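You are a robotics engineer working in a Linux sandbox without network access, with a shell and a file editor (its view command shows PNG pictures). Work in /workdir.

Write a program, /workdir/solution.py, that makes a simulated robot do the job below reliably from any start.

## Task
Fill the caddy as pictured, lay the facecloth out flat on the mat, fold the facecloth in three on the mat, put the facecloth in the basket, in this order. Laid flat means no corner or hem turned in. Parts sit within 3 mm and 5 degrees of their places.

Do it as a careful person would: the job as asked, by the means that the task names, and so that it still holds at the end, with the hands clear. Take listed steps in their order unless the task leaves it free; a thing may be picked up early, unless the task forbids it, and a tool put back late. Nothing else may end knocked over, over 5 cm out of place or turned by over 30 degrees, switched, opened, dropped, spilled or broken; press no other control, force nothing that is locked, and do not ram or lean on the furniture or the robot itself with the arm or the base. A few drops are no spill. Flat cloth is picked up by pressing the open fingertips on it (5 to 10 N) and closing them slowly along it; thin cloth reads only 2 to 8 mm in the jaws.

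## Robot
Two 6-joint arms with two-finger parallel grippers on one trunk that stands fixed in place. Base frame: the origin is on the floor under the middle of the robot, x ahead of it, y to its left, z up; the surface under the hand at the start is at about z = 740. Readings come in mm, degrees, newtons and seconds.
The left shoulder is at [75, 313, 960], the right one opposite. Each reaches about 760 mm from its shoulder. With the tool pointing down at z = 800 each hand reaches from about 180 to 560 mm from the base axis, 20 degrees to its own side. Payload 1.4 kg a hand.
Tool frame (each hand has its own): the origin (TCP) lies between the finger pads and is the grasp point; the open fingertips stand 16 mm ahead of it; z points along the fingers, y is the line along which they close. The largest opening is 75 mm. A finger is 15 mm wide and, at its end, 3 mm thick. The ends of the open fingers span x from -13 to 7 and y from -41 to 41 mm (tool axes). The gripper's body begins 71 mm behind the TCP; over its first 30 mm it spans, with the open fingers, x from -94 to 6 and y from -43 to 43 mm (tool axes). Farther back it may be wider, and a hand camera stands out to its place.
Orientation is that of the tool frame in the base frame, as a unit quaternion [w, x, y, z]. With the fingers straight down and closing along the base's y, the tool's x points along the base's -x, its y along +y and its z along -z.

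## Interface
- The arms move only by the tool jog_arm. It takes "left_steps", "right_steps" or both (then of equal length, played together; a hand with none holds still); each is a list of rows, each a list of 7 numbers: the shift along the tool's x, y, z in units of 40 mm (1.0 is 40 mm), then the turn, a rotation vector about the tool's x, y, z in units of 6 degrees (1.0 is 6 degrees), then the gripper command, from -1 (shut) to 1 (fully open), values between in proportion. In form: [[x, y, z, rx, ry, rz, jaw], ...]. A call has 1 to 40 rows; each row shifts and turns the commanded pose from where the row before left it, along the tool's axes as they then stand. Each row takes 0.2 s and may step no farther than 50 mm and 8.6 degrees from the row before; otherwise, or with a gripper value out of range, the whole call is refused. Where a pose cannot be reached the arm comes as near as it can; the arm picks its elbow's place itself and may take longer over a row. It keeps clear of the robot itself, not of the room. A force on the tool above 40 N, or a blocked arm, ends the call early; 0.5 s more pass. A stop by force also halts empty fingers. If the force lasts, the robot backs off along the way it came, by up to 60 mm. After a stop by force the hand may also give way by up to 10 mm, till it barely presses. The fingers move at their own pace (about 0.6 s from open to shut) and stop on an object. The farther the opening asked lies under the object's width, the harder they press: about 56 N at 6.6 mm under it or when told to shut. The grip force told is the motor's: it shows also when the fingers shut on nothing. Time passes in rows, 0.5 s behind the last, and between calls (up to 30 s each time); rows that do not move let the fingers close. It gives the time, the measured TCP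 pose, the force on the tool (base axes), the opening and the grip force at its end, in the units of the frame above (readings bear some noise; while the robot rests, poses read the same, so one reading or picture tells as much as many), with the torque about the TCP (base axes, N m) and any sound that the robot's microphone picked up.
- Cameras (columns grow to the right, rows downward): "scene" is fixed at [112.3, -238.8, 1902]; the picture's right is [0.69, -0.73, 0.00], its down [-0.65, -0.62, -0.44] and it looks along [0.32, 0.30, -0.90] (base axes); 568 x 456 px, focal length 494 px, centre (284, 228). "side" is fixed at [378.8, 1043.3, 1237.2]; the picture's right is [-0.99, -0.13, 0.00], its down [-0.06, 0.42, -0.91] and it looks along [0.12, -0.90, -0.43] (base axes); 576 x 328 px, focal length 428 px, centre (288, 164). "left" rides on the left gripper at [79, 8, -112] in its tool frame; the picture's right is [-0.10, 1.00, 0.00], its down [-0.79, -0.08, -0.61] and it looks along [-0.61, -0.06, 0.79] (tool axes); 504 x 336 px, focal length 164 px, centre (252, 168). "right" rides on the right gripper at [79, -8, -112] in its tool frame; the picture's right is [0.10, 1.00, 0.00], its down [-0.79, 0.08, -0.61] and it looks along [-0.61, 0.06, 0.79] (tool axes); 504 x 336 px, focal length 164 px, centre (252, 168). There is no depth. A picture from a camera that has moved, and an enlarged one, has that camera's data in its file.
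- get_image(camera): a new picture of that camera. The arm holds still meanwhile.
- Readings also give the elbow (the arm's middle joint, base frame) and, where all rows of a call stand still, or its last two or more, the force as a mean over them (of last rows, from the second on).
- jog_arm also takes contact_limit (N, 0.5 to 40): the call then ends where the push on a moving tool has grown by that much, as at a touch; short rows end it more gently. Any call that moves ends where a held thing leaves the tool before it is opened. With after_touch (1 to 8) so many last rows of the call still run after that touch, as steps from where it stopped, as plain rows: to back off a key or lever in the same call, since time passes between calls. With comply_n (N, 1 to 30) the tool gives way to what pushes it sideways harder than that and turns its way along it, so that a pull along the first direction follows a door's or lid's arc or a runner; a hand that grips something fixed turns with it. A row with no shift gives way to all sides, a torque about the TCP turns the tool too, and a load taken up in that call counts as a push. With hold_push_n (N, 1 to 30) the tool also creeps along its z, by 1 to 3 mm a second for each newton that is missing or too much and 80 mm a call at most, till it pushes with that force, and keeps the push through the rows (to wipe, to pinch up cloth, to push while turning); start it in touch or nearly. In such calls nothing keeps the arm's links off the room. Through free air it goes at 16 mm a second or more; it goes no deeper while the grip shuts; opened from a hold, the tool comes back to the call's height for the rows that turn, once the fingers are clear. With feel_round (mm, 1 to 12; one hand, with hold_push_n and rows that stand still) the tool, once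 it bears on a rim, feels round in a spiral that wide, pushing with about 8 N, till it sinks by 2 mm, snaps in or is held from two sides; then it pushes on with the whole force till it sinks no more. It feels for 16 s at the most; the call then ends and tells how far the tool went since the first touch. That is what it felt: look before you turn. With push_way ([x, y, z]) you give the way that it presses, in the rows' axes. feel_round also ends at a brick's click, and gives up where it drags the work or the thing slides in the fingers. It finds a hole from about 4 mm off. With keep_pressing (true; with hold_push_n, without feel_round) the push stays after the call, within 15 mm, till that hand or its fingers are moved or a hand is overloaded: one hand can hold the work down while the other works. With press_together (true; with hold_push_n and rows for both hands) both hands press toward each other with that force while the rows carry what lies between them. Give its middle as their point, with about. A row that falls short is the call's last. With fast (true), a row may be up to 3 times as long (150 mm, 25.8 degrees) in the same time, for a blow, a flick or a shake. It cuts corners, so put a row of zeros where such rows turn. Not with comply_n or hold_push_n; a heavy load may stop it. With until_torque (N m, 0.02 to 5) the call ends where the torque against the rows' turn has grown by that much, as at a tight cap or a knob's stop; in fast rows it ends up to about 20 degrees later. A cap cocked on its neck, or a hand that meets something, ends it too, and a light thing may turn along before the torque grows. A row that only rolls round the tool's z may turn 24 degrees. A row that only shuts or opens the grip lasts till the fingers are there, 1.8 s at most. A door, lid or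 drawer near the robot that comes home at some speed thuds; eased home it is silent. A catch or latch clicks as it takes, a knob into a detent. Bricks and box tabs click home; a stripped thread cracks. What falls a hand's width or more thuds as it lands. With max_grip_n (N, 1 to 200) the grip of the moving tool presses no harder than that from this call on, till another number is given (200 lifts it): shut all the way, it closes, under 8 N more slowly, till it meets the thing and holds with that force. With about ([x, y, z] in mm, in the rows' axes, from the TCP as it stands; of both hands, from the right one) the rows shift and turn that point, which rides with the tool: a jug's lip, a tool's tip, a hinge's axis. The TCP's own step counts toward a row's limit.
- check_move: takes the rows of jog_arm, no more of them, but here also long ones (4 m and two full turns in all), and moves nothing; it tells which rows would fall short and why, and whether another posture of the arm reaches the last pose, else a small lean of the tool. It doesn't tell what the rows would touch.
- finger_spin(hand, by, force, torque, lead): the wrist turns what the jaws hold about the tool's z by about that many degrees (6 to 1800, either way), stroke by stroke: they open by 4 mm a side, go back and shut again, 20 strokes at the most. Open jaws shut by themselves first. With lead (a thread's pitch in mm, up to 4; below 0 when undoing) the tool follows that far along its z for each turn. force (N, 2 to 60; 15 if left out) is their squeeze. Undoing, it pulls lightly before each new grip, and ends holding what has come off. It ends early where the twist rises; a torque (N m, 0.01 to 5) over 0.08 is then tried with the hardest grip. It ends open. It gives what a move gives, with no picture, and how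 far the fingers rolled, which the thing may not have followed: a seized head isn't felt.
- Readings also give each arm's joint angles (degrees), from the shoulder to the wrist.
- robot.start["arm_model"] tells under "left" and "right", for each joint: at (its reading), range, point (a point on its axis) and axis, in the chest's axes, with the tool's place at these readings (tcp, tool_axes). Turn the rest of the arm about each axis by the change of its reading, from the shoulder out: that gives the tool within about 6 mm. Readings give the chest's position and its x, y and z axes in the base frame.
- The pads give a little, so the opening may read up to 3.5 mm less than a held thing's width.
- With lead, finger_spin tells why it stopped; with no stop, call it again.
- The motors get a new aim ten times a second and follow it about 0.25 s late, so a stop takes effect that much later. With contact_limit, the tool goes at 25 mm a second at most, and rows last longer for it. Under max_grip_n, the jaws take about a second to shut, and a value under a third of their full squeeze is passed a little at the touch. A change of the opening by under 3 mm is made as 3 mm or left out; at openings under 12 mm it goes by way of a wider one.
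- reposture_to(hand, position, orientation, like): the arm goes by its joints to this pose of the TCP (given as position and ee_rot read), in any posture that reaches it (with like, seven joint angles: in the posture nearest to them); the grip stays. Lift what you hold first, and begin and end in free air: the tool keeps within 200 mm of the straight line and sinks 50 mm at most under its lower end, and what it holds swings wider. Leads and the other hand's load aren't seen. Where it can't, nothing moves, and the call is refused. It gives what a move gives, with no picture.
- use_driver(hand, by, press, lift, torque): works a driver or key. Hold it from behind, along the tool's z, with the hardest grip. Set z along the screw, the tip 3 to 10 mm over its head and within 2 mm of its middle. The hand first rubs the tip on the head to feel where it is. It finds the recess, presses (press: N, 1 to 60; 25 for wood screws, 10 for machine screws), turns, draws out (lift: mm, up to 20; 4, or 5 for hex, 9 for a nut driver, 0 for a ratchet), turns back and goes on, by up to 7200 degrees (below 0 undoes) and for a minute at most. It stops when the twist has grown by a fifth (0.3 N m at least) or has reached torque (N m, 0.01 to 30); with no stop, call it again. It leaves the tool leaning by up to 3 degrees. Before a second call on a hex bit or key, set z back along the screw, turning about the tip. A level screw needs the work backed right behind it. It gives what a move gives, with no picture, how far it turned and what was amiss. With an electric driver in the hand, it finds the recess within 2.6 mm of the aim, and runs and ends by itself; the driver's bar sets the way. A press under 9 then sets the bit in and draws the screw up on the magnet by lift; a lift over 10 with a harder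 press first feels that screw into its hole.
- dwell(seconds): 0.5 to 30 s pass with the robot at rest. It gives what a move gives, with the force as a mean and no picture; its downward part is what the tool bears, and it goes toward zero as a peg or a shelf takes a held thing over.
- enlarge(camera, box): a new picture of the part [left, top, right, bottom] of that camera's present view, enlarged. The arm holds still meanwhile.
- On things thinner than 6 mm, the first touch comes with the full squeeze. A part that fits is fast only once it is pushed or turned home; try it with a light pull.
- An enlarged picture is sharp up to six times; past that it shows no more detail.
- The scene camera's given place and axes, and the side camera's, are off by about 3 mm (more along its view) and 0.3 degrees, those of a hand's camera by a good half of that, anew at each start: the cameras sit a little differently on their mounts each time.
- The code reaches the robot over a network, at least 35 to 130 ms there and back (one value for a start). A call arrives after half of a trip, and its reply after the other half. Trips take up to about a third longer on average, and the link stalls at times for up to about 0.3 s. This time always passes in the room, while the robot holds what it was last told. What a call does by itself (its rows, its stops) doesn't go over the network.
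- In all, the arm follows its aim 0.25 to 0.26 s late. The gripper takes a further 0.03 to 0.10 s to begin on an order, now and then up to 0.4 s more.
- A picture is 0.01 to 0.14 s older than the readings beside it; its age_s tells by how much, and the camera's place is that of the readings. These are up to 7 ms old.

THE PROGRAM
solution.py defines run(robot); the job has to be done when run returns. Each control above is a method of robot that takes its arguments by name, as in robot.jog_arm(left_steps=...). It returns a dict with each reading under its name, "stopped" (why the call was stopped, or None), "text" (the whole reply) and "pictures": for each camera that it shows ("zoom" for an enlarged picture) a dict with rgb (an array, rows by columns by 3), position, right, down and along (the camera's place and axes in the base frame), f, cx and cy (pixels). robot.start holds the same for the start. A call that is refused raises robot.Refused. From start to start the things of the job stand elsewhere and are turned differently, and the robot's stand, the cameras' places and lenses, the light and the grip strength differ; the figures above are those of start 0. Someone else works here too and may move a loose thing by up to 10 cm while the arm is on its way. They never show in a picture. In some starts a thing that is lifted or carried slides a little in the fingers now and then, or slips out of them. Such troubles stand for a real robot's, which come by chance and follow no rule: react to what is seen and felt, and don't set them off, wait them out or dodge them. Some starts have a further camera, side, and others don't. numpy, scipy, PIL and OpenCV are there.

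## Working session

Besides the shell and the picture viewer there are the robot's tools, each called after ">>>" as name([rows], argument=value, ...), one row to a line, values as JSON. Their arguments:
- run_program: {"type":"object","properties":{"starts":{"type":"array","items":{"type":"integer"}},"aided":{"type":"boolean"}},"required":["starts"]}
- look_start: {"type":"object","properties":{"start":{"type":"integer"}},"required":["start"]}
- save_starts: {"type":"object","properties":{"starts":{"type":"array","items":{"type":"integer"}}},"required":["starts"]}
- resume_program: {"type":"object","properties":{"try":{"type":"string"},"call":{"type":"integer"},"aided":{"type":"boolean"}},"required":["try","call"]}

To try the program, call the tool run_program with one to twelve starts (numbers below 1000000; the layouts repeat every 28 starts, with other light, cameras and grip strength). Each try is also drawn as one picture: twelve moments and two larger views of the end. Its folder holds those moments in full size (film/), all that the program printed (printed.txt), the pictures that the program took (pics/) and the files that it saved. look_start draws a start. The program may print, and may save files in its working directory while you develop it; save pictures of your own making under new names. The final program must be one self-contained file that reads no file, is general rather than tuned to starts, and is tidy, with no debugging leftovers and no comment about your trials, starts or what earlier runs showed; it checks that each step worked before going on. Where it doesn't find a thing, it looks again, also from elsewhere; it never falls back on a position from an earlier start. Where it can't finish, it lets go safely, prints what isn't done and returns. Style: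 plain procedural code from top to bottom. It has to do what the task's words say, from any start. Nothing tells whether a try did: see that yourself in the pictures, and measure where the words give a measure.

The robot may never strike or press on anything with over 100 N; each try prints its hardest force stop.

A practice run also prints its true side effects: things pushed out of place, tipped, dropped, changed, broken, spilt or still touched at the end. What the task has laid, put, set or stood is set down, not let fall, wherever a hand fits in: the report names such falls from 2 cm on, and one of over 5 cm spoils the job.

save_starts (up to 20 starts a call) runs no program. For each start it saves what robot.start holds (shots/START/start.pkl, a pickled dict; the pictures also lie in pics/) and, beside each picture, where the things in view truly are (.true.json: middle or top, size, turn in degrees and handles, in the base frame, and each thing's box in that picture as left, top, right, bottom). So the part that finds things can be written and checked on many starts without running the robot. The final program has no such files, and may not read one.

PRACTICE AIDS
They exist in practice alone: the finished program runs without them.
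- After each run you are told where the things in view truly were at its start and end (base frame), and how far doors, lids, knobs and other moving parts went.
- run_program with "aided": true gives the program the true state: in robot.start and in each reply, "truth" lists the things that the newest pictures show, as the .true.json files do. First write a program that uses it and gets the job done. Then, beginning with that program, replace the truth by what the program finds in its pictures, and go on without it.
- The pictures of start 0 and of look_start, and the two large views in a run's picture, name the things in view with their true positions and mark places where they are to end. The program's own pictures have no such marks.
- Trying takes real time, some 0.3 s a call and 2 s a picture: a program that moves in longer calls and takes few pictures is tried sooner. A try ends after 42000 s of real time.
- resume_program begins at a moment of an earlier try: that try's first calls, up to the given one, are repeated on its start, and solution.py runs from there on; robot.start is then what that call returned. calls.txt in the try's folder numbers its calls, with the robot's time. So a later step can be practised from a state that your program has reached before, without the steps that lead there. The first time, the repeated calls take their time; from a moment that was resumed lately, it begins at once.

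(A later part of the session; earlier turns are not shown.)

```bash
cd /workdir && ls && cat dev/head.py && cat dev/h.py && cat dev/build.py && wc -l src/*.py
```

```text
dev
pics
runs
shots
solution.py
src
start0
v
import sys; sys.path.insert(0,'/workdir/dev')
import build; build.load(globals())
exec(open('/workdir/dev/h.py').read())
# dev helpers, exec'd into the namespace of the program parts
import os, time, builtins, pickle
from PIL import Image
np.set_printoptions(precision=1,suppress=True,linewidth=200)
START=int(os.getcwd().split('start')[-1].split('_')[0]) if 'start' in os.getcwd() else -1
T0=time.time()
def print(*a):
    with open('log.txt','a') as f: builtins.print(*a,file=f)
def tr(name,r=None):
    for t in (r or S['reply']).get('truth',[]):
        if name in t['name']: return t
def show(h,tag=''):
    r=S['reply']; P,R=tool_pose(h)
    print(tag,h,r['clock'],'P',P,'lag',np.round(S['aim'][h]-angles(h),2).tolist(),'F',r.get(h+'_mean force',r[h+'_wrist_force']),'w',r[h+'_grip_width'],r[h+'_grip_force'],r['stopped'] or '')
def keep(tag,cam):
    S['n']=S.get('n',0)+1
    Image.fromarray(cam['rgb']).save(f"s{S['n']:02d}_{tag}.png")
    pickle.dump(cam,open(f"s{S['n']:02d}_{tag}.pkl",'wb'))
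def snap(tag,p,rad,cams=('side',)):
    for cam in cams:
        if cam in HANDS: r=S['robot'].get_image(camera=cam); z=r['pictures'][cam]
        else:
            if 'cams' not in S: S['cams']=dict(S['robot'].start.get('pictures',{}))
            if cam not in S['cams']: S['cams'][cam]=S['robot'].get_image(camera=cam)['pictures'][cam]
            c=S['cams'][cam]; u=project(c,p); k=c['f']*rad/norm(np.array(p)-c['position'])
            H,W=c['rgb'].shape[:2]
            r=S['robot'].enlarge(camera=cam,box=[int(max(0,u[0]-k)),int(max(0,u[1]-k*H/W)),int(min(W,u[0]+k)),int(min(H,u[1]+k*H/W))]); z=r['pictures']['zoom']
        keep(tag,z)
    t=tr('facecloth',r)
    if t: print(tag,np.array(t['own_corners']).astype(int).tolist(),t['lies_open'],t['top_z'])
    return t
def checkpoint(name):
    r=S['robot'].dwell(seconds=0.5); 
    pickle.dump({k:v for k,v in S.items() if k not in('robot','reply')},open(f'ck_{name}.pkl','wb')); print('CHECKPOINT',name,r['clock'])
def restore(robot,path):
    S.update(pickle.load(open(path,'rb'))); S['robot']=robot; S['reply']=robot.start; S['n']=0
def _draw(cam,edges,vis,col,im):
    for p in project(cam,edges[vis,0]):
        if 0<=p[0]<im.shape[1] and 0<=p[1]<im.shape[0]: im[int(p[1]),int(p[0])]=col
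def debug_fit(tag,cam,name,pose,share):
    print(tag,S.get('n',0)+1,name,None if pose is None else (pose[0],np.degrees(rotvec(pose[1]))),round(share,2))
    S['n']=S.get('n',0)+1; im=cam['rgb'].copy()
    if pose is not None:
        _,e,_,v=item_edges(cam,name,pose); _draw(cam,e,v,(0,255,0),im)
    S['dbg']=(f"s{S['n']:02d}_{tag}.png",im); Image.fromarray(im).save(S['dbg'][0])
    pickle.dump(dict(cam=cam,name=name,pose=pose,tool=tool_pose('left'),caddy=S['caddy'],mat=S['mat'],items=dict(S['items']),seated=list(S['seated']),case=S.pop('case',None)),open(f"s{S['n']:02d}_{tag}.pkl",'wb'))
def debug_caddy(m,x,found):
    print('caddy fit',np.round(x,2).tolist(),found.sum(),len(found))
    _draw(m[0],m[1],m[3],(255,0,255),S['dbg'][1]); Image.fromarray(S['dbg'][1]).save(S['dbg'][0])
def debug_cloth(cam,cloth):
    keep('cloth',cam)
    t=tr('facecloth',S['robot'].dwell(seconds=0.5)) if 'truth' in S['start'] else None
    print('LOOK',S['n'],round(S['reply']['clock']),cloth and round(cloth['area']/CLOTH**2,3),t and (np.array(t['own_corners']).astype(int).tolist(),t['lies_open'],t['top_z']))
def side(tag,p=None,rad=220):
    cams=('side',) if 'side' in S['start']['pictures'] else ('scene',)
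    snap(tag,at(S['mat'],780) if p is None else p,rad,cams)

def debug_case(view,name,pose,spread,lowest): S['case']=(pose,spread,lowest)
TN={'shampoo':'shampoo','lotion':'lotion','soap':'soap','dental kit':'dental'}
def true_item(name):
    """true foot minus the middle of the pocket's rim, and tilt"""
    c=tr('onyx caddy')
    if c: S['tc']=c
    t=tr(TN[name])
    if t is None or 'tc' not in S: return ''
    c=S['tc']; p=at(c['centre'],768)+turn(c['yaw']+90)[:,1]*POCKETS[name][0]
    return f"TRUE {np.array(t['centre'])-UP*ITEMS[name][1][2]/2-p} tilt {t.get('tilt')} yaw {t['yaw']}"
TRIES,ROUNDS=8,1
LEAN_FIRST=START%2
import glob,sys
FILES=lambda:sorted(glob.glob('/workdir/src/p*.py'))
def source(): return ''.join(l for f in FILES() for l in open(f) if not l.rstrip().endswith('# dbg'))
def load(ns):
    for k in ('debug_fit','debug_caddy','debug_cloth','debug_case','show','side','true_item','checkpoint'): ns.setdefault(k,lambda *a:None)
    for f in FILES(): exec(compile(open(f).read(),f,'exec'),ns)
if __name__=='__main__': open(sys.argv[1] if len(sys.argv)>1 else '/workdir/solution.py','w').write(source())
  139 src/p1_motion.py
  232 src/p2_moves.py
  141 src/p3_vision.py
  246 src/p4_world.py
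  176 src/p5_items.py
  158 src/p6_plan.py
  267 src/p7_caddy.py
  157 src/p8_see_cloth.py
  319 src/p9_cloth.py
   42 src/pz_run.py
 1877 total
```

```bash
cd /workdir && cat src/p1_motion.py src/p2_moves.py
```

```text
"""Fill the toiletry caddy, lay the facecloth flat, fold it in three and put it in the basket."""
import cv2
import numpy as np
from scipy import ndimage
from scipy.optimize import least_squares
from scipy.spatial.transform import Rotation

HANDS = ("left", "right")
SIDE = {"left": 1, "right": -1}
JOINTS = [0, 1, 3, 4, 5, 6]                 # the third reading belongs to no real joint
TABLE = 740.0
UP = np.array([0.0, 0.0, 1.0])
TIP = np.array([-3.0, 0.0, 16.0])           # middle of the fingertips, tool frame

S = {}                                      # the robot, its last reply and what has been learnt


# ---------------------------------------------------------------- geometry

def vec(*values):
    return np.array(values, float)


def norm(v):
    return float(np.linalg.norm(v))


def unit(v):
    return np.asarray(v, float) / max(norm(v), 1e-9)


def at(xy, z):
    return vec(xy[0], xy[1], z)


def rot(v):
    return Rotation.from_rotvec(v).as_matrix()


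def rotvec(R):
    return Rotation.from_matrix(R).as_rotvec()


def turn(degrees):
    return rot(UP * np.radians(degrees))


def heading(v):
    return float(np.degrees(np.arctan2(v[1], v[0])))


def direction(degrees):
    return vec(np.cos(np.radians(degrees)), np.sin(np.radians(degrees)))


def wrap(degrees, period=360.0):
    return (degrees + period / 2) % period - period / 2


def attitude(yaw, pitch=0.0, roll=0.0):
    """Fingers down, then leaning by pitch toward the heading yaw; they close across that heading."""
    return turn(yaw) @ rot([0, -np.radians(pitch), 0]) @ rot([np.radians(roll), 0, 0]) @ np.diag([-1.0, 1.0, -1.0])


def yaw_of(pose):
    return wrap(heading(pose[1][:, 1]) - 90)


def pitch_of(pose):
    return float(np.degrees(np.arccos(np.clip(-pose[1][2, 2], -1, 1))))


def combined(a, b):
    return a[0] + a[1] @ b[0], a[1] @ b[1]


def inverted(a):
    return -a[1].T @ a[0], a[1].T


def raised(pose, height):
    return pose[0] + UP * height, pose[1]


def from_shoulder(hand, p):
    return vec(p[0], p[1]) - S["arm"][hand]["points"][0][:2]


# ---------------------------------------------------------------- arm model

def load_arm(start, hand):
    model = start["arm_model"][hand]
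    chest = np.array(start["chest position"])
    return {"at": np.array(model["at"])[JOINTS], "range": np.array(model["range"])[JOINTS],
            "points": np.array(model["point"])[JOINTS] + chest,
            "axes": np.array([unit(model["axis"][j]) for j in JOINTS]),
            "tcp": np.array(model["tcp"]) + chest,
            "tool": Rotation.from_matrix(np.array(model["tool_axes"]).T).as_matrix()}


def forward(hand, q):
    """Tool position and orientation at the joint angles q, and each joint's axis and a point on it."""
    arm = S["arm"][hand]
    turns = rot(arm["axes"] * np.radians(q - arm["at"])[:, None])
    R, t, axes, points = np.eye(3), np.zeros(3), [], []
    for axis, point, Q in zip(arm["axes"], arm["points"], turns):
        axes.append(R @ axis)
        points.append(R @ point + t)
        t, R = t + R @ (point - Q @ point), R @ Q
    return R @ arm["tcp"] + t, R @ arm["tool"], np.array(axes), np.array(points)


def inverse(hand, P, R, q=None):
    """Joint angles for a tool pose, and the room (degrees) to the joint limits and to a straight elbow.

    Out of reach, the room is below 0 and the angles are those that come nearest.
    """
    low, high = S["arm"][hand]["range"].T
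    low = np.maximum(low, [-180, -180, 15, -180, -180, -180])
    if q is None:
        q = vec(-SIDE[hand] * heading(from_shoulder(hand, P)), 35, 75, 50, 90, 0)
    best, least, damping = q, np.inf, 20.0
    for _ in range(30):
        p, r, axes, points = forward(hand, q)
        error = np.r_[P - p, 200 * rotvec(R @ r.T)]
        if norm(error) < 0.02:
            return q, float(np.minimum((q - low) * [1, 1, 0.25, 1, 1, 1], high - q).min())
        if norm(error) < least:
            if least - norm(error) < 0.002:
                break
            best, least, left, damping = q, norm(error), error, max(20.0, damping / 4)
            J = np.r_[np.cross(axes, p - points).T, 200 * axes.T]
            pull = J.T @ left
            J = J * ~(((q <= low) & (pull < 0)) | ((q >= high) & (pull > 0)))
        else:
            damping *= 10
        step = np.degrees(np.linalg.solve(J.T @ J + damping * np.eye(6), J.T @ left))
        q = np.clip(best + step * min(1, 25 / max(1e-9, np.abs(step).max())), low, high)
    return best, -0.01 - least


# ---------------------------------------------------------------- where the hands truly are

# What lies between the readings and the truth: joint offsets, shift and tilt of the arm's base,
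# shift and tilt of the hand camera on its mount.
ERROR_MEAN = np.r_[np.zeros(10), -1.0, np.zeros(6)]
ERROR_SPREAD = vec(0.7, 1.2, 1.2, 1.8, 1.8, 1.8, 7, 4, 4, 0.25, 0.4, 1.7, 1.7, 1.7, 0.2, 0.2, 0.2)
CAMERA_MOUNT = vec(79, 0, -112)
FRICTION = vec(0.22, 0.85, 0.6, 0.65, 0.55, 0.55)       # degrees by which each joint trails its command


def angles(hand):
    """The joint angles, refined by the finer reading of the TCP's position."""
    q = np.array(S["reply"][hand + "_joint angles"])[JOINTS]
    P, _, axes, points = forward(hand, q)
    lever = np.radians(np.cross(axes, P - points)).T
    return q + lever.T @ np.linalg.solve(lever @ lever.T + 16 * np.eye(3), S["reply"][hand + "_position"] - P)


def reading(hand):
    return forward(hand, angles(hand))[:2]


def opening(hand):
    return S["reply"][hand + "_grip_width"]


def error_terms(hand, q, camera=False):
    """How each error shifts (mm) and turns (degrees) the tool, or its camera, about the TCP."""
    P, R, axes, points = forward(hand, q)

    def turning(about, pivots):
        return np.r_[np.radians(np.cross(about, P - pivots)).T, about.T]

    def shifting(ways):
        return np.r_[ways, np.zeros((3, 3))]

    mount = np.c_[shifting(R), turning(R.T, P + R @ CAMERA_MOUNT)]
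    return np.c_[turning(axes, points), shifting(np.eye(3)), turning(np.eye(3)[:2], points[0]), mount * camera]


def hand_error(hand, q, camera=False):
    information, weighted = S["errors"][hand]
    return error_terms(hand, q, camera) @ np.linalg.solve(information, weighted)


def learn_error(hand, q, seen, covariance):
    terms = error_terms(hand, q, camera=True)
    weight = np.linalg.inv(covariance + np.diag([0.8] * 3 + [0.15] * 3) ** 2)
    information, weighted = S["errors"][hand]
    S["errors"][hand] = information + terms.T @ weight @ terms, weighted + terms.T @ weight @ seen


def tool_pose(hand):
    P, R = reading(hand)
    error = hand_error(hand, angles(hand))
    return P + error[:3], rot(np.radians(error[3:])) @ R


def solve(hand, P, R, q=None):
    """The joint readings at which the tool truly has this pose, and the room to the joint limits."""
    q, room = inverse(hand, P, R, q)
    for _ in range(2):
        error = hand_error(hand, q)
        q, room = inverse(hand, P - error[:3], rot(-np.radians(error[3:])) @ R, q)
    return q, room


def reachable(hand, poses, room=5.0):
    return all(solve(hand, P, R)[1] >= room for P, R in poses)


# ---------------------------------------------------------------- moving

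def begin(robot):
    S.clear()
    S.update(robot=robot, start=robot.start, reply=robot.start, arm={}, errors={}, aim={}, jaw={},
             mat=None, caddy=None, basket=None, items={}, seated=[])
    for hand in HANDS:
        S["arm"][hand] = load_arm(robot.start, hand)
        S["errors"][hand] = np.diag(ERROR_SPREAD ** -2), ERROR_MEAN / ERROR_SPREAD ** 2
        S["aim"][hand] = angles(hand)
        S["jaw"][hand] = 75.0


def send(tracks, jaws=None, ease=False, **options):
    """Play rows that lead each hand through its list of joint aims. Returns why it stopped early, or None.

    The fingers get their new opening at once or, with ease, little by little.
    """
    before = dict(S["jaw"])
    S["jaw"].update(jaws or {})
    count = max(len(track) for track in tracks.values())
    for first in range(0, count, 40):
        steps, played = {}, {}
        for hand, track in tracks.items():
            played[hand] = [S["aim"][hand]] + list(track[first:first + 40])
            poses = [forward(hand, q)[:2] for q in played[hand]]
            widths = np.linspace(before[hand] if ease else S["jaw"][hand], S["jaw"][hand], count + 1)[first + 1:]
            steps[hand + "_steps"] = [[*map(float, R0.T @ (P1 - P0) / 40), *map(float, np.degrees(rotvec(R0.T @ R1)) / 6),
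                                       float(np.clip(width / 37.5 - 1, -1, 1))]
                                      for (P0, R0), (P1, R1), width in zip(poses, poses[1:], widths)]
        S["reply"] = S["robot"].jog_arm(**steps, **options)
        stopped = S["reply"]["stopped"]
        for hand, track in played.items():
            if not stopped and norm(forward(hand, track[-1])[0] - reading(hand)[0]) > 45:
                stopped = "fell short"
                print("FELL SHORT", [line for line in S["reply"]["text"].split("\n") if ": [" not in line])  # dbg
        if stopped: print("STOPPED", S["reply"]["clock"], stopped[:150], count, {h: (reading(h)[0], angles(h), S["reply"][h + "_wrist_force"], np.array(t)[-12::3].round().tolist()) for h, t in played.items()})  # dbg
        for hand, track in played.items():
            S["aim"][hand] = angles(hand) if stopped else track[-1]
        if stopped:
            return stopped
    return None


def between(hand, q0, q1, count, straight):
    """Joint aims from q0 to q1, with the tool on a straight line if asked and possible, else with the joints turning evenly."""
    shares = np.arange(1, count + 1) / count
    even = [q0 + s * (q1 - q0) for s in shares]
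    if not straight:
        return even
    (P0, R0), (P1, R1) = forward(hand, q0)[:2], forward(hand, q1)[:2]
    line = [inverse(hand, P0 + s * (P1 - P0), R0 @ rot(s * rotvec(R0.T @ R1)), q) for s, q in zip(shares, even)]
    return [q for q, _ in line] if min(room for _, room in line) > -15 else even


def row_length(hand, track, speed):
    poses = [forward(hand, q)[:2] for q in track]
    return max(max(norm(P1 - P0) / min(48, speed * 0.2), np.degrees(norm(rotvec(R0.T @ R1))) / 8.3)
               for (P0, R0), (P1, R1) in zip(poses, poses[1:]))


def move_joints(goals, jaws=None, speed=240, straight=True, still=0, **options):
    """Take the hands through equally long lists of joint aims, in step with each other."""
    tracks = {hand: [S["aim"][hand]] for hand in goals}
    for leg in zip(*goals.values()):
        count, length = 1, 2.0
        while length > 1:
            parts = {hand: [tracks[hand][-1]] + between(hand, tracks[hand][-1], q, count, straight)
                     for hand, q in zip(goals, leg)}
            length = max(row_length(hand, part, speed) for hand, part in parts.items())
            if length > 1 and count > 60:
                straight = False
            count = int(np.ceil(count * length))
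        for hand, part in parts.items():
            tracks[hand] += part[1:]
    return send({hand: track[1:] + track[-1:] * still for hand, track in tracks.items()}, jaws, **options)


def move(paths, jaws=None, **options):
    """Take the hands through equally long lists of true tool poses."""
    return move_joints({hand: [solve(hand, P, R)[0] for P, R in path] for hand, path in paths.items()}, jaws, **options)


def grip(jaws, rows=1, **options):
    return send({hand: [S["aim"][hand]] * rows for hand in jaws}, jaws, **options)


def press(hand, force, rows, **options):
    """Let the tool creep straight down till it pushes with this force."""
    return grip({hand: S["jaw"][hand]}, rows, hold_push_n=force, push_way=(reading(hand)[1].T @ -UP).tolist(), **options)


def renew_aim(hand, q):
    """Give the arm an absolute aim, since a call that presses shifts the aim by an amount that is not told."""
    P, R = forward(hand, q)[:2]
    try:
        S["reply"] = S["robot"].reposture_to(hand=hand, position=P.tolist(), like=list(S["reply"][hand + "_joint angles"]),
                                             orientation=np.roll(Rotation.from_matrix(R).as_quat(), 1).tolist())
        S["aim"][hand] = q
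    except S["robot"].Refused:
        print("REPOSTURE REFUSED", hand, P)  # dbg
        S["aim"][hand] = angles(hand)


def creep(goals, point=np.zeros(3), insist=False, speed=60):
    """One short step to true tool poses, each joint led by its friction; point (tool frame) is kept exact.

    With insist, a joint that has stuck short of its goal is led farther than before.
    """
    aims = {}
    for hand, (P, R) in goals.items():
        q, aim = angles(hand), S["aim"][hand]
        gap = np.clip(solve(hand, P, R, q)[0] - q, -15, 15)
        p, r, axes, points = forward(hand, q)
        lever = np.cross(axes, p + r @ point - points).T
        idle = np.where(np.abs(gap) < [0, 0, 0, 0.4, 0.4, 0.4], gap, 0)
        gap = gap - idle
        gap[:3] += np.linalg.lstsq(lever[:, :3], lever @ idle, rcond=0.05)[0]
        way = np.sign(gap) * (np.abs(gap) > [0.05, 0.08, 0.12, 0, 0, 0])
        lead = np.abs(gap) + 0.7 * FRICTION
        if insist:
            lead = np.maximum(lead, way * (aim - q) + np.minimum(np.abs(gap), 0.4 * FRICTION))
        aims[hand] = [np.where(way != 0, q + way * lead, aim)]
    return move_joints(aims, speed=speed, straight=False)


def settle(goals, tolerance=1.5, tries=4, point=np.zeros(3)):
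    """Creep until every hand is at its goal. Returns whether they all are."""
    for attempt in range(tries + 1):
        off = {}
        for hand, (P, R) in goals.items():
            p, r = tool_pose(hand)
            if norm(P + R @ point - p - r @ point) > tolerance or np.degrees(norm(rotvec(R @ r.T))) > 1.2:
                off[hand] = P, R
        if not off or attempt == tries or creep(off, point, insist=attempt > 0):
            return not off


def rise(hands, height, **options):
    """Straight up to this height, the fingers leaning outward as far as the arm needs."""
    paths = {}
    for hand in hands:
        P, R = tool_pose(hand)
        if P[2] < height - 10:
            out = unit(from_shoulder(hand, P))
            choices = [(at(P[:2] - back * out, height), rot(np.radians(lean) * vec(out[1], -out[0], 0)) @ R)
                       for back in (0, 20, 40, 80) for lean in (0, 5, 10, 20, 30)]
            paths[hand] = [next((pose for pose in choices if reachable(hand, [pose], 2)), choices[-1])]
    return move(paths, **options) if paths else None


def park(hands=HANDS):
    """Swing the hands out to the sides, where they hide nothing from the scene camera."""
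    rise(hands, 880)
    rest = vec(-75, 5, 104, 62, 90, 0)
    away = [hand for hand in hands if np.abs(S["aim"][hand] - rest).max() > 5]
    if away:
        move_joints({hand: [np.r_[S["aim"][hand][0] - 15, rest[1:]], rest] if S["aim"][hand][0] > -40 else [rest] * 2
                     for hand in away}, straight=False)
```

```bash
cd /workdir && cat src/p3_vision.py src/p4_world.py
```

```text
# ---------------------------------------------------------------- cameras and edge fitting

def camera_axes(cam):
    return Rotation.from_matrix(np.array([cam["right"], cam["down"], cam["along"]]).T).as_matrix()


def placed(cam, position, axes):
    return dict(cam, position=position, right=axes[:, 0], down=axes[:, 1], along=axes[:, 2])


def project(cam, points):
    d = np.asarray(points, float) - cam["position"]
    depth = np.maximum(d @ cam["along"], 1.0)
    return np.stack([cam["cx"] + cam["f"] * (d @ cam["right"]) / depth,
                     cam["cy"] + cam["f"] * (d @ cam["down"]) / depth], -1)


def on_level(cam, pixels, z):
    """Where the rays through these pixels meet the height z."""
    uv = (np.asarray(pixels, float) - [cam["cx"], cam["cy"]]) / cam["f"]
    rays = uv[..., :1] * cam["right"] + uv[..., 1:] * cam["down"] + cam["along"]
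    return cam["position"] + rays * (z - cam["position"][2]) / np.minimum(rays[..., 2:], -1e-3)


def in_picture(cam, pixels, margin=0):
    height, width = cam["rgb"].shape[:2]
    return ((pixels > margin) & (pixels < [width - margin, height - margin])).all(-1)


def sample(image, pixels):
    uv = (pixels - 0.5).astype(np.float32)
    return cv2.remap(image, uv[..., 0], uv[..., 1], cv2.INTER_LINEAR, borderMode=cv2.BORDER_REPLICATE)


def balanced(cam):
    """The picture in units of the table's colour, which is the commonest pale, nearly grey one."""
    rgb = cam["rgb"].astype(np.float32)
    pixels = rgb[::3, ::3].reshape(-1, 3) + 1
    light = pixels.mean(1)
    grey = pixels.min(1) > 0.62 * pixels.max(1)
    pale = grey & (light > 0.6 * np.percentile(light, 95))
    return rgb / np.median(pixels[pale] if pale.sum() > 100 else light[:, None], axis=0).astype(np.float32)


def segment(a, b, spacing):
    """Points along an edge and its direction; the inside lies to the left, seen from outside the body."""
    count = max(2, int(norm(b - a) / spacing))
    share = (np.arange(count)[:, None] + 0.5) / count
    return np.stack([a + share * (b - a), np.tile(unit(b - a), (count, 1))], 1)


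def rectangle(sx, sy, z, spacing, y=0.0):
    c = [vec(a * sx / 2, y + b * sy / 2, z) for a, b in ((1, 1), (-1, 1), (-1, -1), (1, -1))]
    return [segment(c[i], c[(i + 1) % 4], spacing) for i in range(4)]


def circle(radius, z, count, y=0.0):
    a = np.linspace(0, 2 * np.pi, count, endpoint=False)
    return np.stack([np.c_[radius * np.cos(a), y + radius * np.sin(a), z + 0 * a],
                     np.c_[-np.sin(a), np.cos(a), 0 * a]], 1)


def posed(edges, origin, R):
    return np.stack([edges[:, 0] @ R.T + origin, edges[:, 1] @ R.T], 1)


def edge_pixels(cam, edges):
    """The edge points in the picture and their outward normals."""
    uv = project(cam, edges[:, 0])
    along = project(cam, edges[:, 0] + 0.2 * edges[:, 1]) - uv
    along /= np.linalg.norm(along, axis=1, keepdims=True) + 1e-9
    return uv, np.c_[-along[:, 1], along[:, 0]]


def search_edges(image, uv, normals, reach, kinds, score):
    """For each point the offset along its normal of the best edge within reach, and its strength."""
    offsets = np.arange(-reach - 3.5, reach + 3.51, 0.5)
    lines = sample(image, uv[:, None] + normals[:, None] * offsets[:, None])
    wide = ndimage.uniform_filter1d(lines, 3, axis=1)
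    step = ndimage.gaussian_filter1d(lines, 1.6, axis=1, order=1)[:, 6:-6] * 4
    size, offsets = np.linalg.norm(step, axis=-1), offsets[7:-7]
    a, b, c = size[:, :-2], size[:, 1:-1], size[:, 2:]
    value = np.clip(score(kinds[:, None], wide[:, :-12], wide[:, 12:], step)[:, 1:-1], 0, None) * (b >= a) * (b >= c)
    best = np.arange(len(uv)), (np.sqrt(value) * (1 - 0.4 * (offsets / (reach + 1)) ** 2)).argmax(1)
    shift = np.clip(0.25 * (a - c) / np.minimum(a - 2 * b + c, -1e-6), -0.25, 0.25)
    return offsets[best[1]] + shift[best], value[best]


def fit_edges(image, model, x, spread, reaches, score, prior=None):
    """Fit the parameters x so that model(x) = (camera, edges, kinds, visible) lies on the picture's edges.

    Returns the parameters, the kinds of the visible points, which of those found their edge, and the covariance.
    """
    x, spread = np.array(x, float), np.array(spread, float)
    prior = x.copy() if prior is None else np.array(prior, float)
    for reach in reaches:
        cam, edges, kinds, visible = model(x)
        uv, normals = edge_pixels(cam, edges)
        use = visible & in_picture(cam, uv, 4)
        if use.sum() < 6:
            return x, kinds[use], np.zeros(use.sum(), bool), np.diag(spread ** 2)
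        uv, normals = uv[use], normals[use]
        offset, strength = search_edges(image, uv, normals, reach, kinds[use], score)
        J = np.zeros((len(uv), len(x)))
        for i, nudge in enumerate(np.diag(spread * 0.01)):
            cam, edges = model(x + nudge)[:2]
            J[:, i] = ((project(cam, edges[use, 0]) - uv) * normals).sum(1) * 100
        step = np.zeros(len(x))
        for scale in np.geomspace(reach / 2, max(0.5, reach / 6), 8):
            weight = np.clip(strength - 0.3, 0, 1) / (1 + ((offset - J @ step) / scale) ** 2) ** 2 / scale ** 2 / 4
            H = J.T @ (J * weight[:, None]) + np.eye(len(x))
            step = np.linalg.solve(H, J.T @ (weight * offset) + (prior - x) / spread)
        x = x + step * spread
    found = (strength > 0.5) & (np.abs(offset - J @ step) < max(1.0, reach / 2))
    return x, kinds[use], found, np.linalg.inv(H) * np.outer(spread, spread)


def edge_support(image, cam, edges, kinds, visible, score, gap):
    """How well the edges lie on the picture, judged from colours gap pixels to either side."""
    uv, normals = edge_pixels(cam, edges)
    inner, outer = sample(image, uv + gap * np.stack([-normals, normals]))
    value = np.clip(score(kinds, inner, outer, outer - inner), 0, 1.5)
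    return float((value * (visible & in_picture(cam, uv, 2))).sum())


def ramp(value, low, high):
    return np.clip((value - low) / (high - low), 0, 1)


def lightness(c):
    return c.mean(-1)


def greenness(c):
    return (c[..., 1] - c[..., 0]) / (lightness(c) + 0.05)


def yellowness(c):
    return ((c[..., 0] + c[..., 1]) / 2 - c[..., 2]) / (lightness(c) + 0.05)


# ---------------------------------------------------------------- the mat and the caddy as landmarks

MAT_SIZE, MAT_TOP = (340.0, 350.0), TABLE + 4
CADDY_SIZE, CADDY_TOP = (66.0, 170.0), TABLE + 28
POCKETS = {"shampoo": (62.0, 30.0, None), "lotion": (21.0, 30.0, None),
           "soap": (-19.0, 52.0, 20.0), "dental kit": (-60.0, 27.0, 22.0)}
MAT_EDGE, CADDY_EDGE, POCKET_EDGE = 0, 1, 2
MAT_EDGES = np.concatenate(rectangle(*MAT_SIZE, MAT_TOP, 7))
CADDY_EDGES = np.concatenate(rectangle(*CADDY_SIZE, CADDY_TOP, 4))
POCKET_EDGES = np.concatenate([circle(a / 2, CADDY_TOP, 36, y) if b is None
                               else np.concatenate(rectangle(a, b, CADDY_TOP, 2.6, y)) for y, a, b in POCKETS.values()])


def landmark_score(kinds, inner, outer, step):
    """Edge strength for the green mat on the table, the caddy's top, and its dark pockets; about 1 is clear."""
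    rise = lightness(step)
    mat = rise / 0.1 * ramp(greenness(inner), 0.03, 0.12) * ramp(-greenness(outer), -0.12, -0.06) \
        * ramp(lightness(outer), 0.35, 0.55) * ramp(-yellowness(outer), -0.25, -0.15)
    on_top = ramp(yellowness(inner), 0.08, 0.18) * ramp(lightness(inner), 0.35, 0.55) * ramp(greenness(inner), -0.3, -0.2)
    rim = (np.abs(rise) / 0.15 + np.maximum(0, step[..., 2] - step[..., 1]) / 0.08) * on_top * ramp(lightness(outer), 0.15, 0.25)
    pocket = rise / 0.12 * ramp(yellowness(outer), 0.08, 0.18) * ramp(greenness(outer), -0.3, -0.2) \
        * ramp(lightness(outer) / (lightness(inner) + 0.01), 1.15, 1.5) * ramp(yellowness(inner), 0.0, 0.1)
    return np.where(kinds == MAT_EDGE, mat, np.where(kinds == CADDY_EDGE, rim, pocket))


def landmark_edges(cam, mat=None, caddy=None):
    """Edges of the mat and the caddy, each given as (x, y, yaw), as this camera sees them."""
    edges, kinds = [], []
    if mat is not None:
        e = posed(MAT_EDGES, at(mat, 0), turn(mat[2]))
        facing = (np.cross(e[:, 1], UP) * (cam["position"] - e[:, 0])).sum(1) > 0
        e[facing, 0, 2] = TABLE
        edges.append(e)
        kinds.append(np.full(len(e), MAT_EDGE))
    if caddy is not None:
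        for kind, local in ((CADDY_EDGE, CADDY_EDGES), (POCKET_EDGE, POCKET_EDGES)):
            edges.append(posed(local, at(caddy, 0), turn(caddy[2])))
            kinds.append(np.full(len(local), kind))
    edges = np.concatenate(edges)
    return cam, edges, np.concatenate(kinds), (edges[:, 0] - cam["position"]) @ cam["along"] > 30


def nudged(cam, x, pivot):
    """The camera shifted by x[:3] (mm) and turned about the pivot by x[3:] (degrees)."""
    Q = rot(np.radians(x[3:6]))
    return placed(cam, pivot + x[:3] + Q @ (cam["position"] - pivot), Q @ camera_axes(cam))


# ---------------------------------------------------------------- looking

def scene_view(points=None):
    """A new scene picture, enlarged round the points if any are given, with the camera's place put right."""
    if points is None:
        cam = S["robot"].get_image(camera="scene")["pictures"]["scene"]
    else:
        cam = enlarged("scene", S["scene"], points)
    return placed(cam, S["scene"]["position"], camera_axes(S["scene"]))


def enlarged(name, cam, points):
    size = vec(*cam["rgb"].shape[1::-1])
    uv = project(cam, points)
    low = np.clip(uv.min(0) - 3, 0, size - 24)
    high = np.clip(uv.max(0) + 3, low + 24, size)
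    return S["robot"].enlarge(camera=name, box=[int(v) for v in (*low, *high)])["pictures"]["zoom"]


def block(centre, half_x, half_y, top=TABLE, yaw=0.0):
    corners = np.array([[a * half_x, b * half_y, z] for a in (-1, 1) for b in (-1, 1) for z in (TABLE, top)])
    return corners @ turn(yaw).T + at(centre, 0)


def level_grid(low, high, z, step):
    x, y = np.meshgrid(np.arange(low[0], high[0], step), np.arange(low[1], high[1], step), indexing="ij")
    return np.stack([x, y, np.full_like(x, z)], -1)


def from_above(cam, image, grid):
    uv = project(cam, grid)
    return sample(image, uv) * in_picture(cam, uv)[..., None]


def best_matches(evidence, grid, template, half, yaws, count=1):
    """Slide and turn template(x, y), which is 1 where evidence is expected and -1 where not. Gives (score, pose)s."""
    step = grid[1, 0, 0] - grid[0, 0, 0]
    axis = np.arange(-int(half / step), int(half / step) + 1) * step
    x, y = np.meshgrid(axis, axis, indexing="ij")
    found = []
    for yaw in yaws:
        c, s = direction(yaw)
        kernel = template(c * x + s * y, c * y - s * x).astype(np.float32)
        fit = cv2.filter2D(evidence.astype(np.float32), -1, kernel / kernel.clip(0).sum(), borderType=cv2.BORDER_CONSTANT)
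        index = np.unravel_index(fit.argmax(), fit.shape)
        found.append((float(fit[index]), vec(*grid[index][:2], yaw)))
    return sorted(found, key=lambda match: -match[0])[:count]


def slab(x, y, size, margin):
    """A template: 1 on a rectangle, -1 on a margin round it."""
    out = np.maximum(np.abs(x) - size[0] / 2, np.abs(y) - size[1] / 2)
    return (out < 0) * 2.0 - (out < margin)


def guess_mat(cam):
    grid = level_grid((150, -500), (900, 500), MAT_TOP, 5)
    colours = from_above(cam, balanced(cam), grid)
    green = (greenness(colours) > 0.15) & (lightness(colours) < 0.8) & (yellowness(colours) < 0.25)
    score, pose = best_matches(green, grid, lambda x, y: slab(x, y, MAT_SIZE, 30), 290, range(-45, 45, 3))[0]
    return pose if score > 0.3 else None


def fit_mat(cam, guess):
    """The mat's pose and, from its known size, a better place for the camera."""
    def model(x):
        return landmark_edges(nudged(cam, x, cam["position"]), mat=x[6:])

    x, _, found, _ = fit_edges(balanced(cam), model, np.r_[np.zeros(6), guess], [2, 2, 5, 0.2, 0.2, 0.2, 60, 60, 10],
                               [24, 12, 6, 3, 2], landmark_score)
    return (x[6:], model(x)[0]) if found.sum() > 60 else (None, cam)


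def guess_caddy(cam):
    def template(x, y):
        shape = slab(x, y, CADDY_SIZE, 12)
        for middle, a, b in POCKETS.values():
            shape[np.hypot(x, y - middle) < a / 2 if b is None else slab(x, y - middle, (a, b), 0) > 0] = -1
        return shape

    grid = level_grid((200, -100), (850, 750), CADDY_TOP, 2.5)
    colours = from_above(cam, balanced(cam), grid)
    stone = ramp(yellowness(colours), 0.1, 0.2) * ramp(greenness(colours), -0.3, -0.15) * ramp(lightness(colours), 0.55, 0.8)
    return [pose for score, pose in best_matches(stone, grid, template, 110, range(-180, 180, 6), 8) if score > 0.25]


def fit_caddy(cam, guesses):
    image, best, most = balanced(cam), None, 110
    for guess in guesses:
        x, _, found, _ = fit_edges(image, lambda x: landmark_edges(cam, caddy=x), guess, [20, 20, 10],
                                   [16, 8, 4, 2, 2], landmark_score)
        if found.sum() > most:
            best, most = x, found.sum()
    return best


def views_of(place, enlarge=()):
    """Pictures of this place, taken as they are asked for: from the scene camera, then from each hand held high.

    The scene camera's is the whole view, or one enlarged round each set of points given.
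    """
    park()
    for points in enlarge or [None]:
        yield scene_view(points)
    for hand in sorted(HANDS, key=lambda hand: -SIDE[hand] * place[1]):
        toward = unit(from_shoulder(hand, place))
        P = at(place[:2] - toward * max(150, norm(from_shoulder(hand, place)) - 330), 980)
        move({hand: [(P, attitude(heading(toward), 15))]}, straight=False, still=1)
        cam = hand_view(hand)
        park([hand])
        yield cam


def find_mat():
    S["scene"] = S["start"]["pictures"]["scene"]
    for cam in views_of(vec(480, 0)):
        guess = guess_mat(cam)
        if guess is not None:
            S["mat"], cam = fit_mat(scene_view(block(guess, 195, 200, yaw=guess[2])), guess)
            if S["mat"] is not None:
                S["scene"] = placed(S["scene"], cam["position"], camera_axes(cam))
                return True
    return False


def find_caddy():
    """Find the caddy, or see whether it is still where it was."""
    def closely(guesses):
        return fit_caddy(scene_view(block(guesses[0], 70, 115, yaw=guesses[0][2])), guesses) if guesses else None

    park()
    seen = None if S["caddy"] is None else closely([S["caddy"]])
    for cam in views_of(S["mat"][:2] + [80, 300]) if seen is None else []:
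        seen = closely(guess_caddy(cam))
        if seen is not None:
            break
    if seen is not None and (S["caddy"] is None or norm(seen - S["caddy"]) > 2):
        S["caddy"] = seen
    print("caddy", seen)  # dbg
    return seen is not None


def hand_view(hand, points=None):
    """A picture from the hand, enlarged round the points if any are given, placed as the arm model has it."""
    P, error = reading(hand)[0], hand_error(hand, angles(hand), camera=True)
    if points is None:
        cam = S["robot"].get_image(camera=hand)["pictures"][hand]
    else:
        cam = enlarged(hand, nudged(carried_camera(hand), error, P), points)
    return nudged(cam, error, P)


def carried_camera(hand):
    """The hand's camera where the present readings put it."""
    start = S["start"]
    cam = start["pictures"][hand]
    P, R = reading(hand)
    Q = R @ Rotation.from_quat(np.roll(start[hand + "_ee_rot"], -1)).as_matrix().T
    return placed(cam, P + Q @ (cam["position"] - start[hand + "_position"]), Q @ camera_axes(cam))


def sight_landmarks(hand, wide=False):
    """Look from the hand, measure where it is from the mat and the caddy, and learn from that."""
    cam = S["robot"].get_image(camera=hand)["pictures"][hand]
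    image, P, q = balanced(cam), reading(hand)[0], angles(hand)
    expected = hand_error(hand, q, camera=True)

    def model(x):
        return landmark_edges(nudged(cam, x, P), S["mat"], S["caddy"])

    starts = [expected]
    if wide:
        blurred = cv2.GaussianBlur(image, (0, 0), 1.5)
        turns = np.stack(np.meshgrid(*[np.arange(-6, 7, 3.0)] * 3), -1).reshape(-1, 3)
        starts = sorted((expected + np.r_[0, 0, 0, t] for t in turns),
                        key=lambda x: -edge_support(blurred, *model(x), landmark_score, 4))[:3]
    fits = [fit_edges(image, model, x, [12, 12, 12, 4, 4, 4], [12, 8, 5, 3, 2, 2] if wide else [6, 4, 3, 2, 2],
                      landmark_score, expected) for x in starts]
    x, _, found, covariance = max(fits, key=lambda fit: fit[2].sum())
    if found.sum() >= 90:
        learn_error(hand, q, x, covariance)
    return found.sum() >= 90


def calibrate(hand):
    """Learn the arm's errors by looking at the mat and the caddy from several poses over the table."""
    side, good = SIDE[hand], 0
    views = [(-150, 150, 200, -35, 10), (-40, 20, 170, 25, 28), (-110, 0, 140, -45, 5), (-60, 190, 140, -10, 25)]
    for dx, dy, height, swivel, pitch in views + [(dx - 30, dy + 30, h + 40, 0, p + 10) for dx, dy, h, _, p in views]:
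        P = at(S["mat"][:2] + [dx, side * dy], TABLE + height)
        leans = [attitude(heading(from_shoulder(hand, P)) + side * swivel, pitch + more) for more in range(0, 31, 5)]
        R = next((R for R in leans if reachable(hand, [(P, R)])), None)
        if R is not None and good < 4:
            move({hand: [(P, R)]}, straight=False, still=1)
            good += sight_landmarks(hand, wide=good < 2)
    return good >= 2
```

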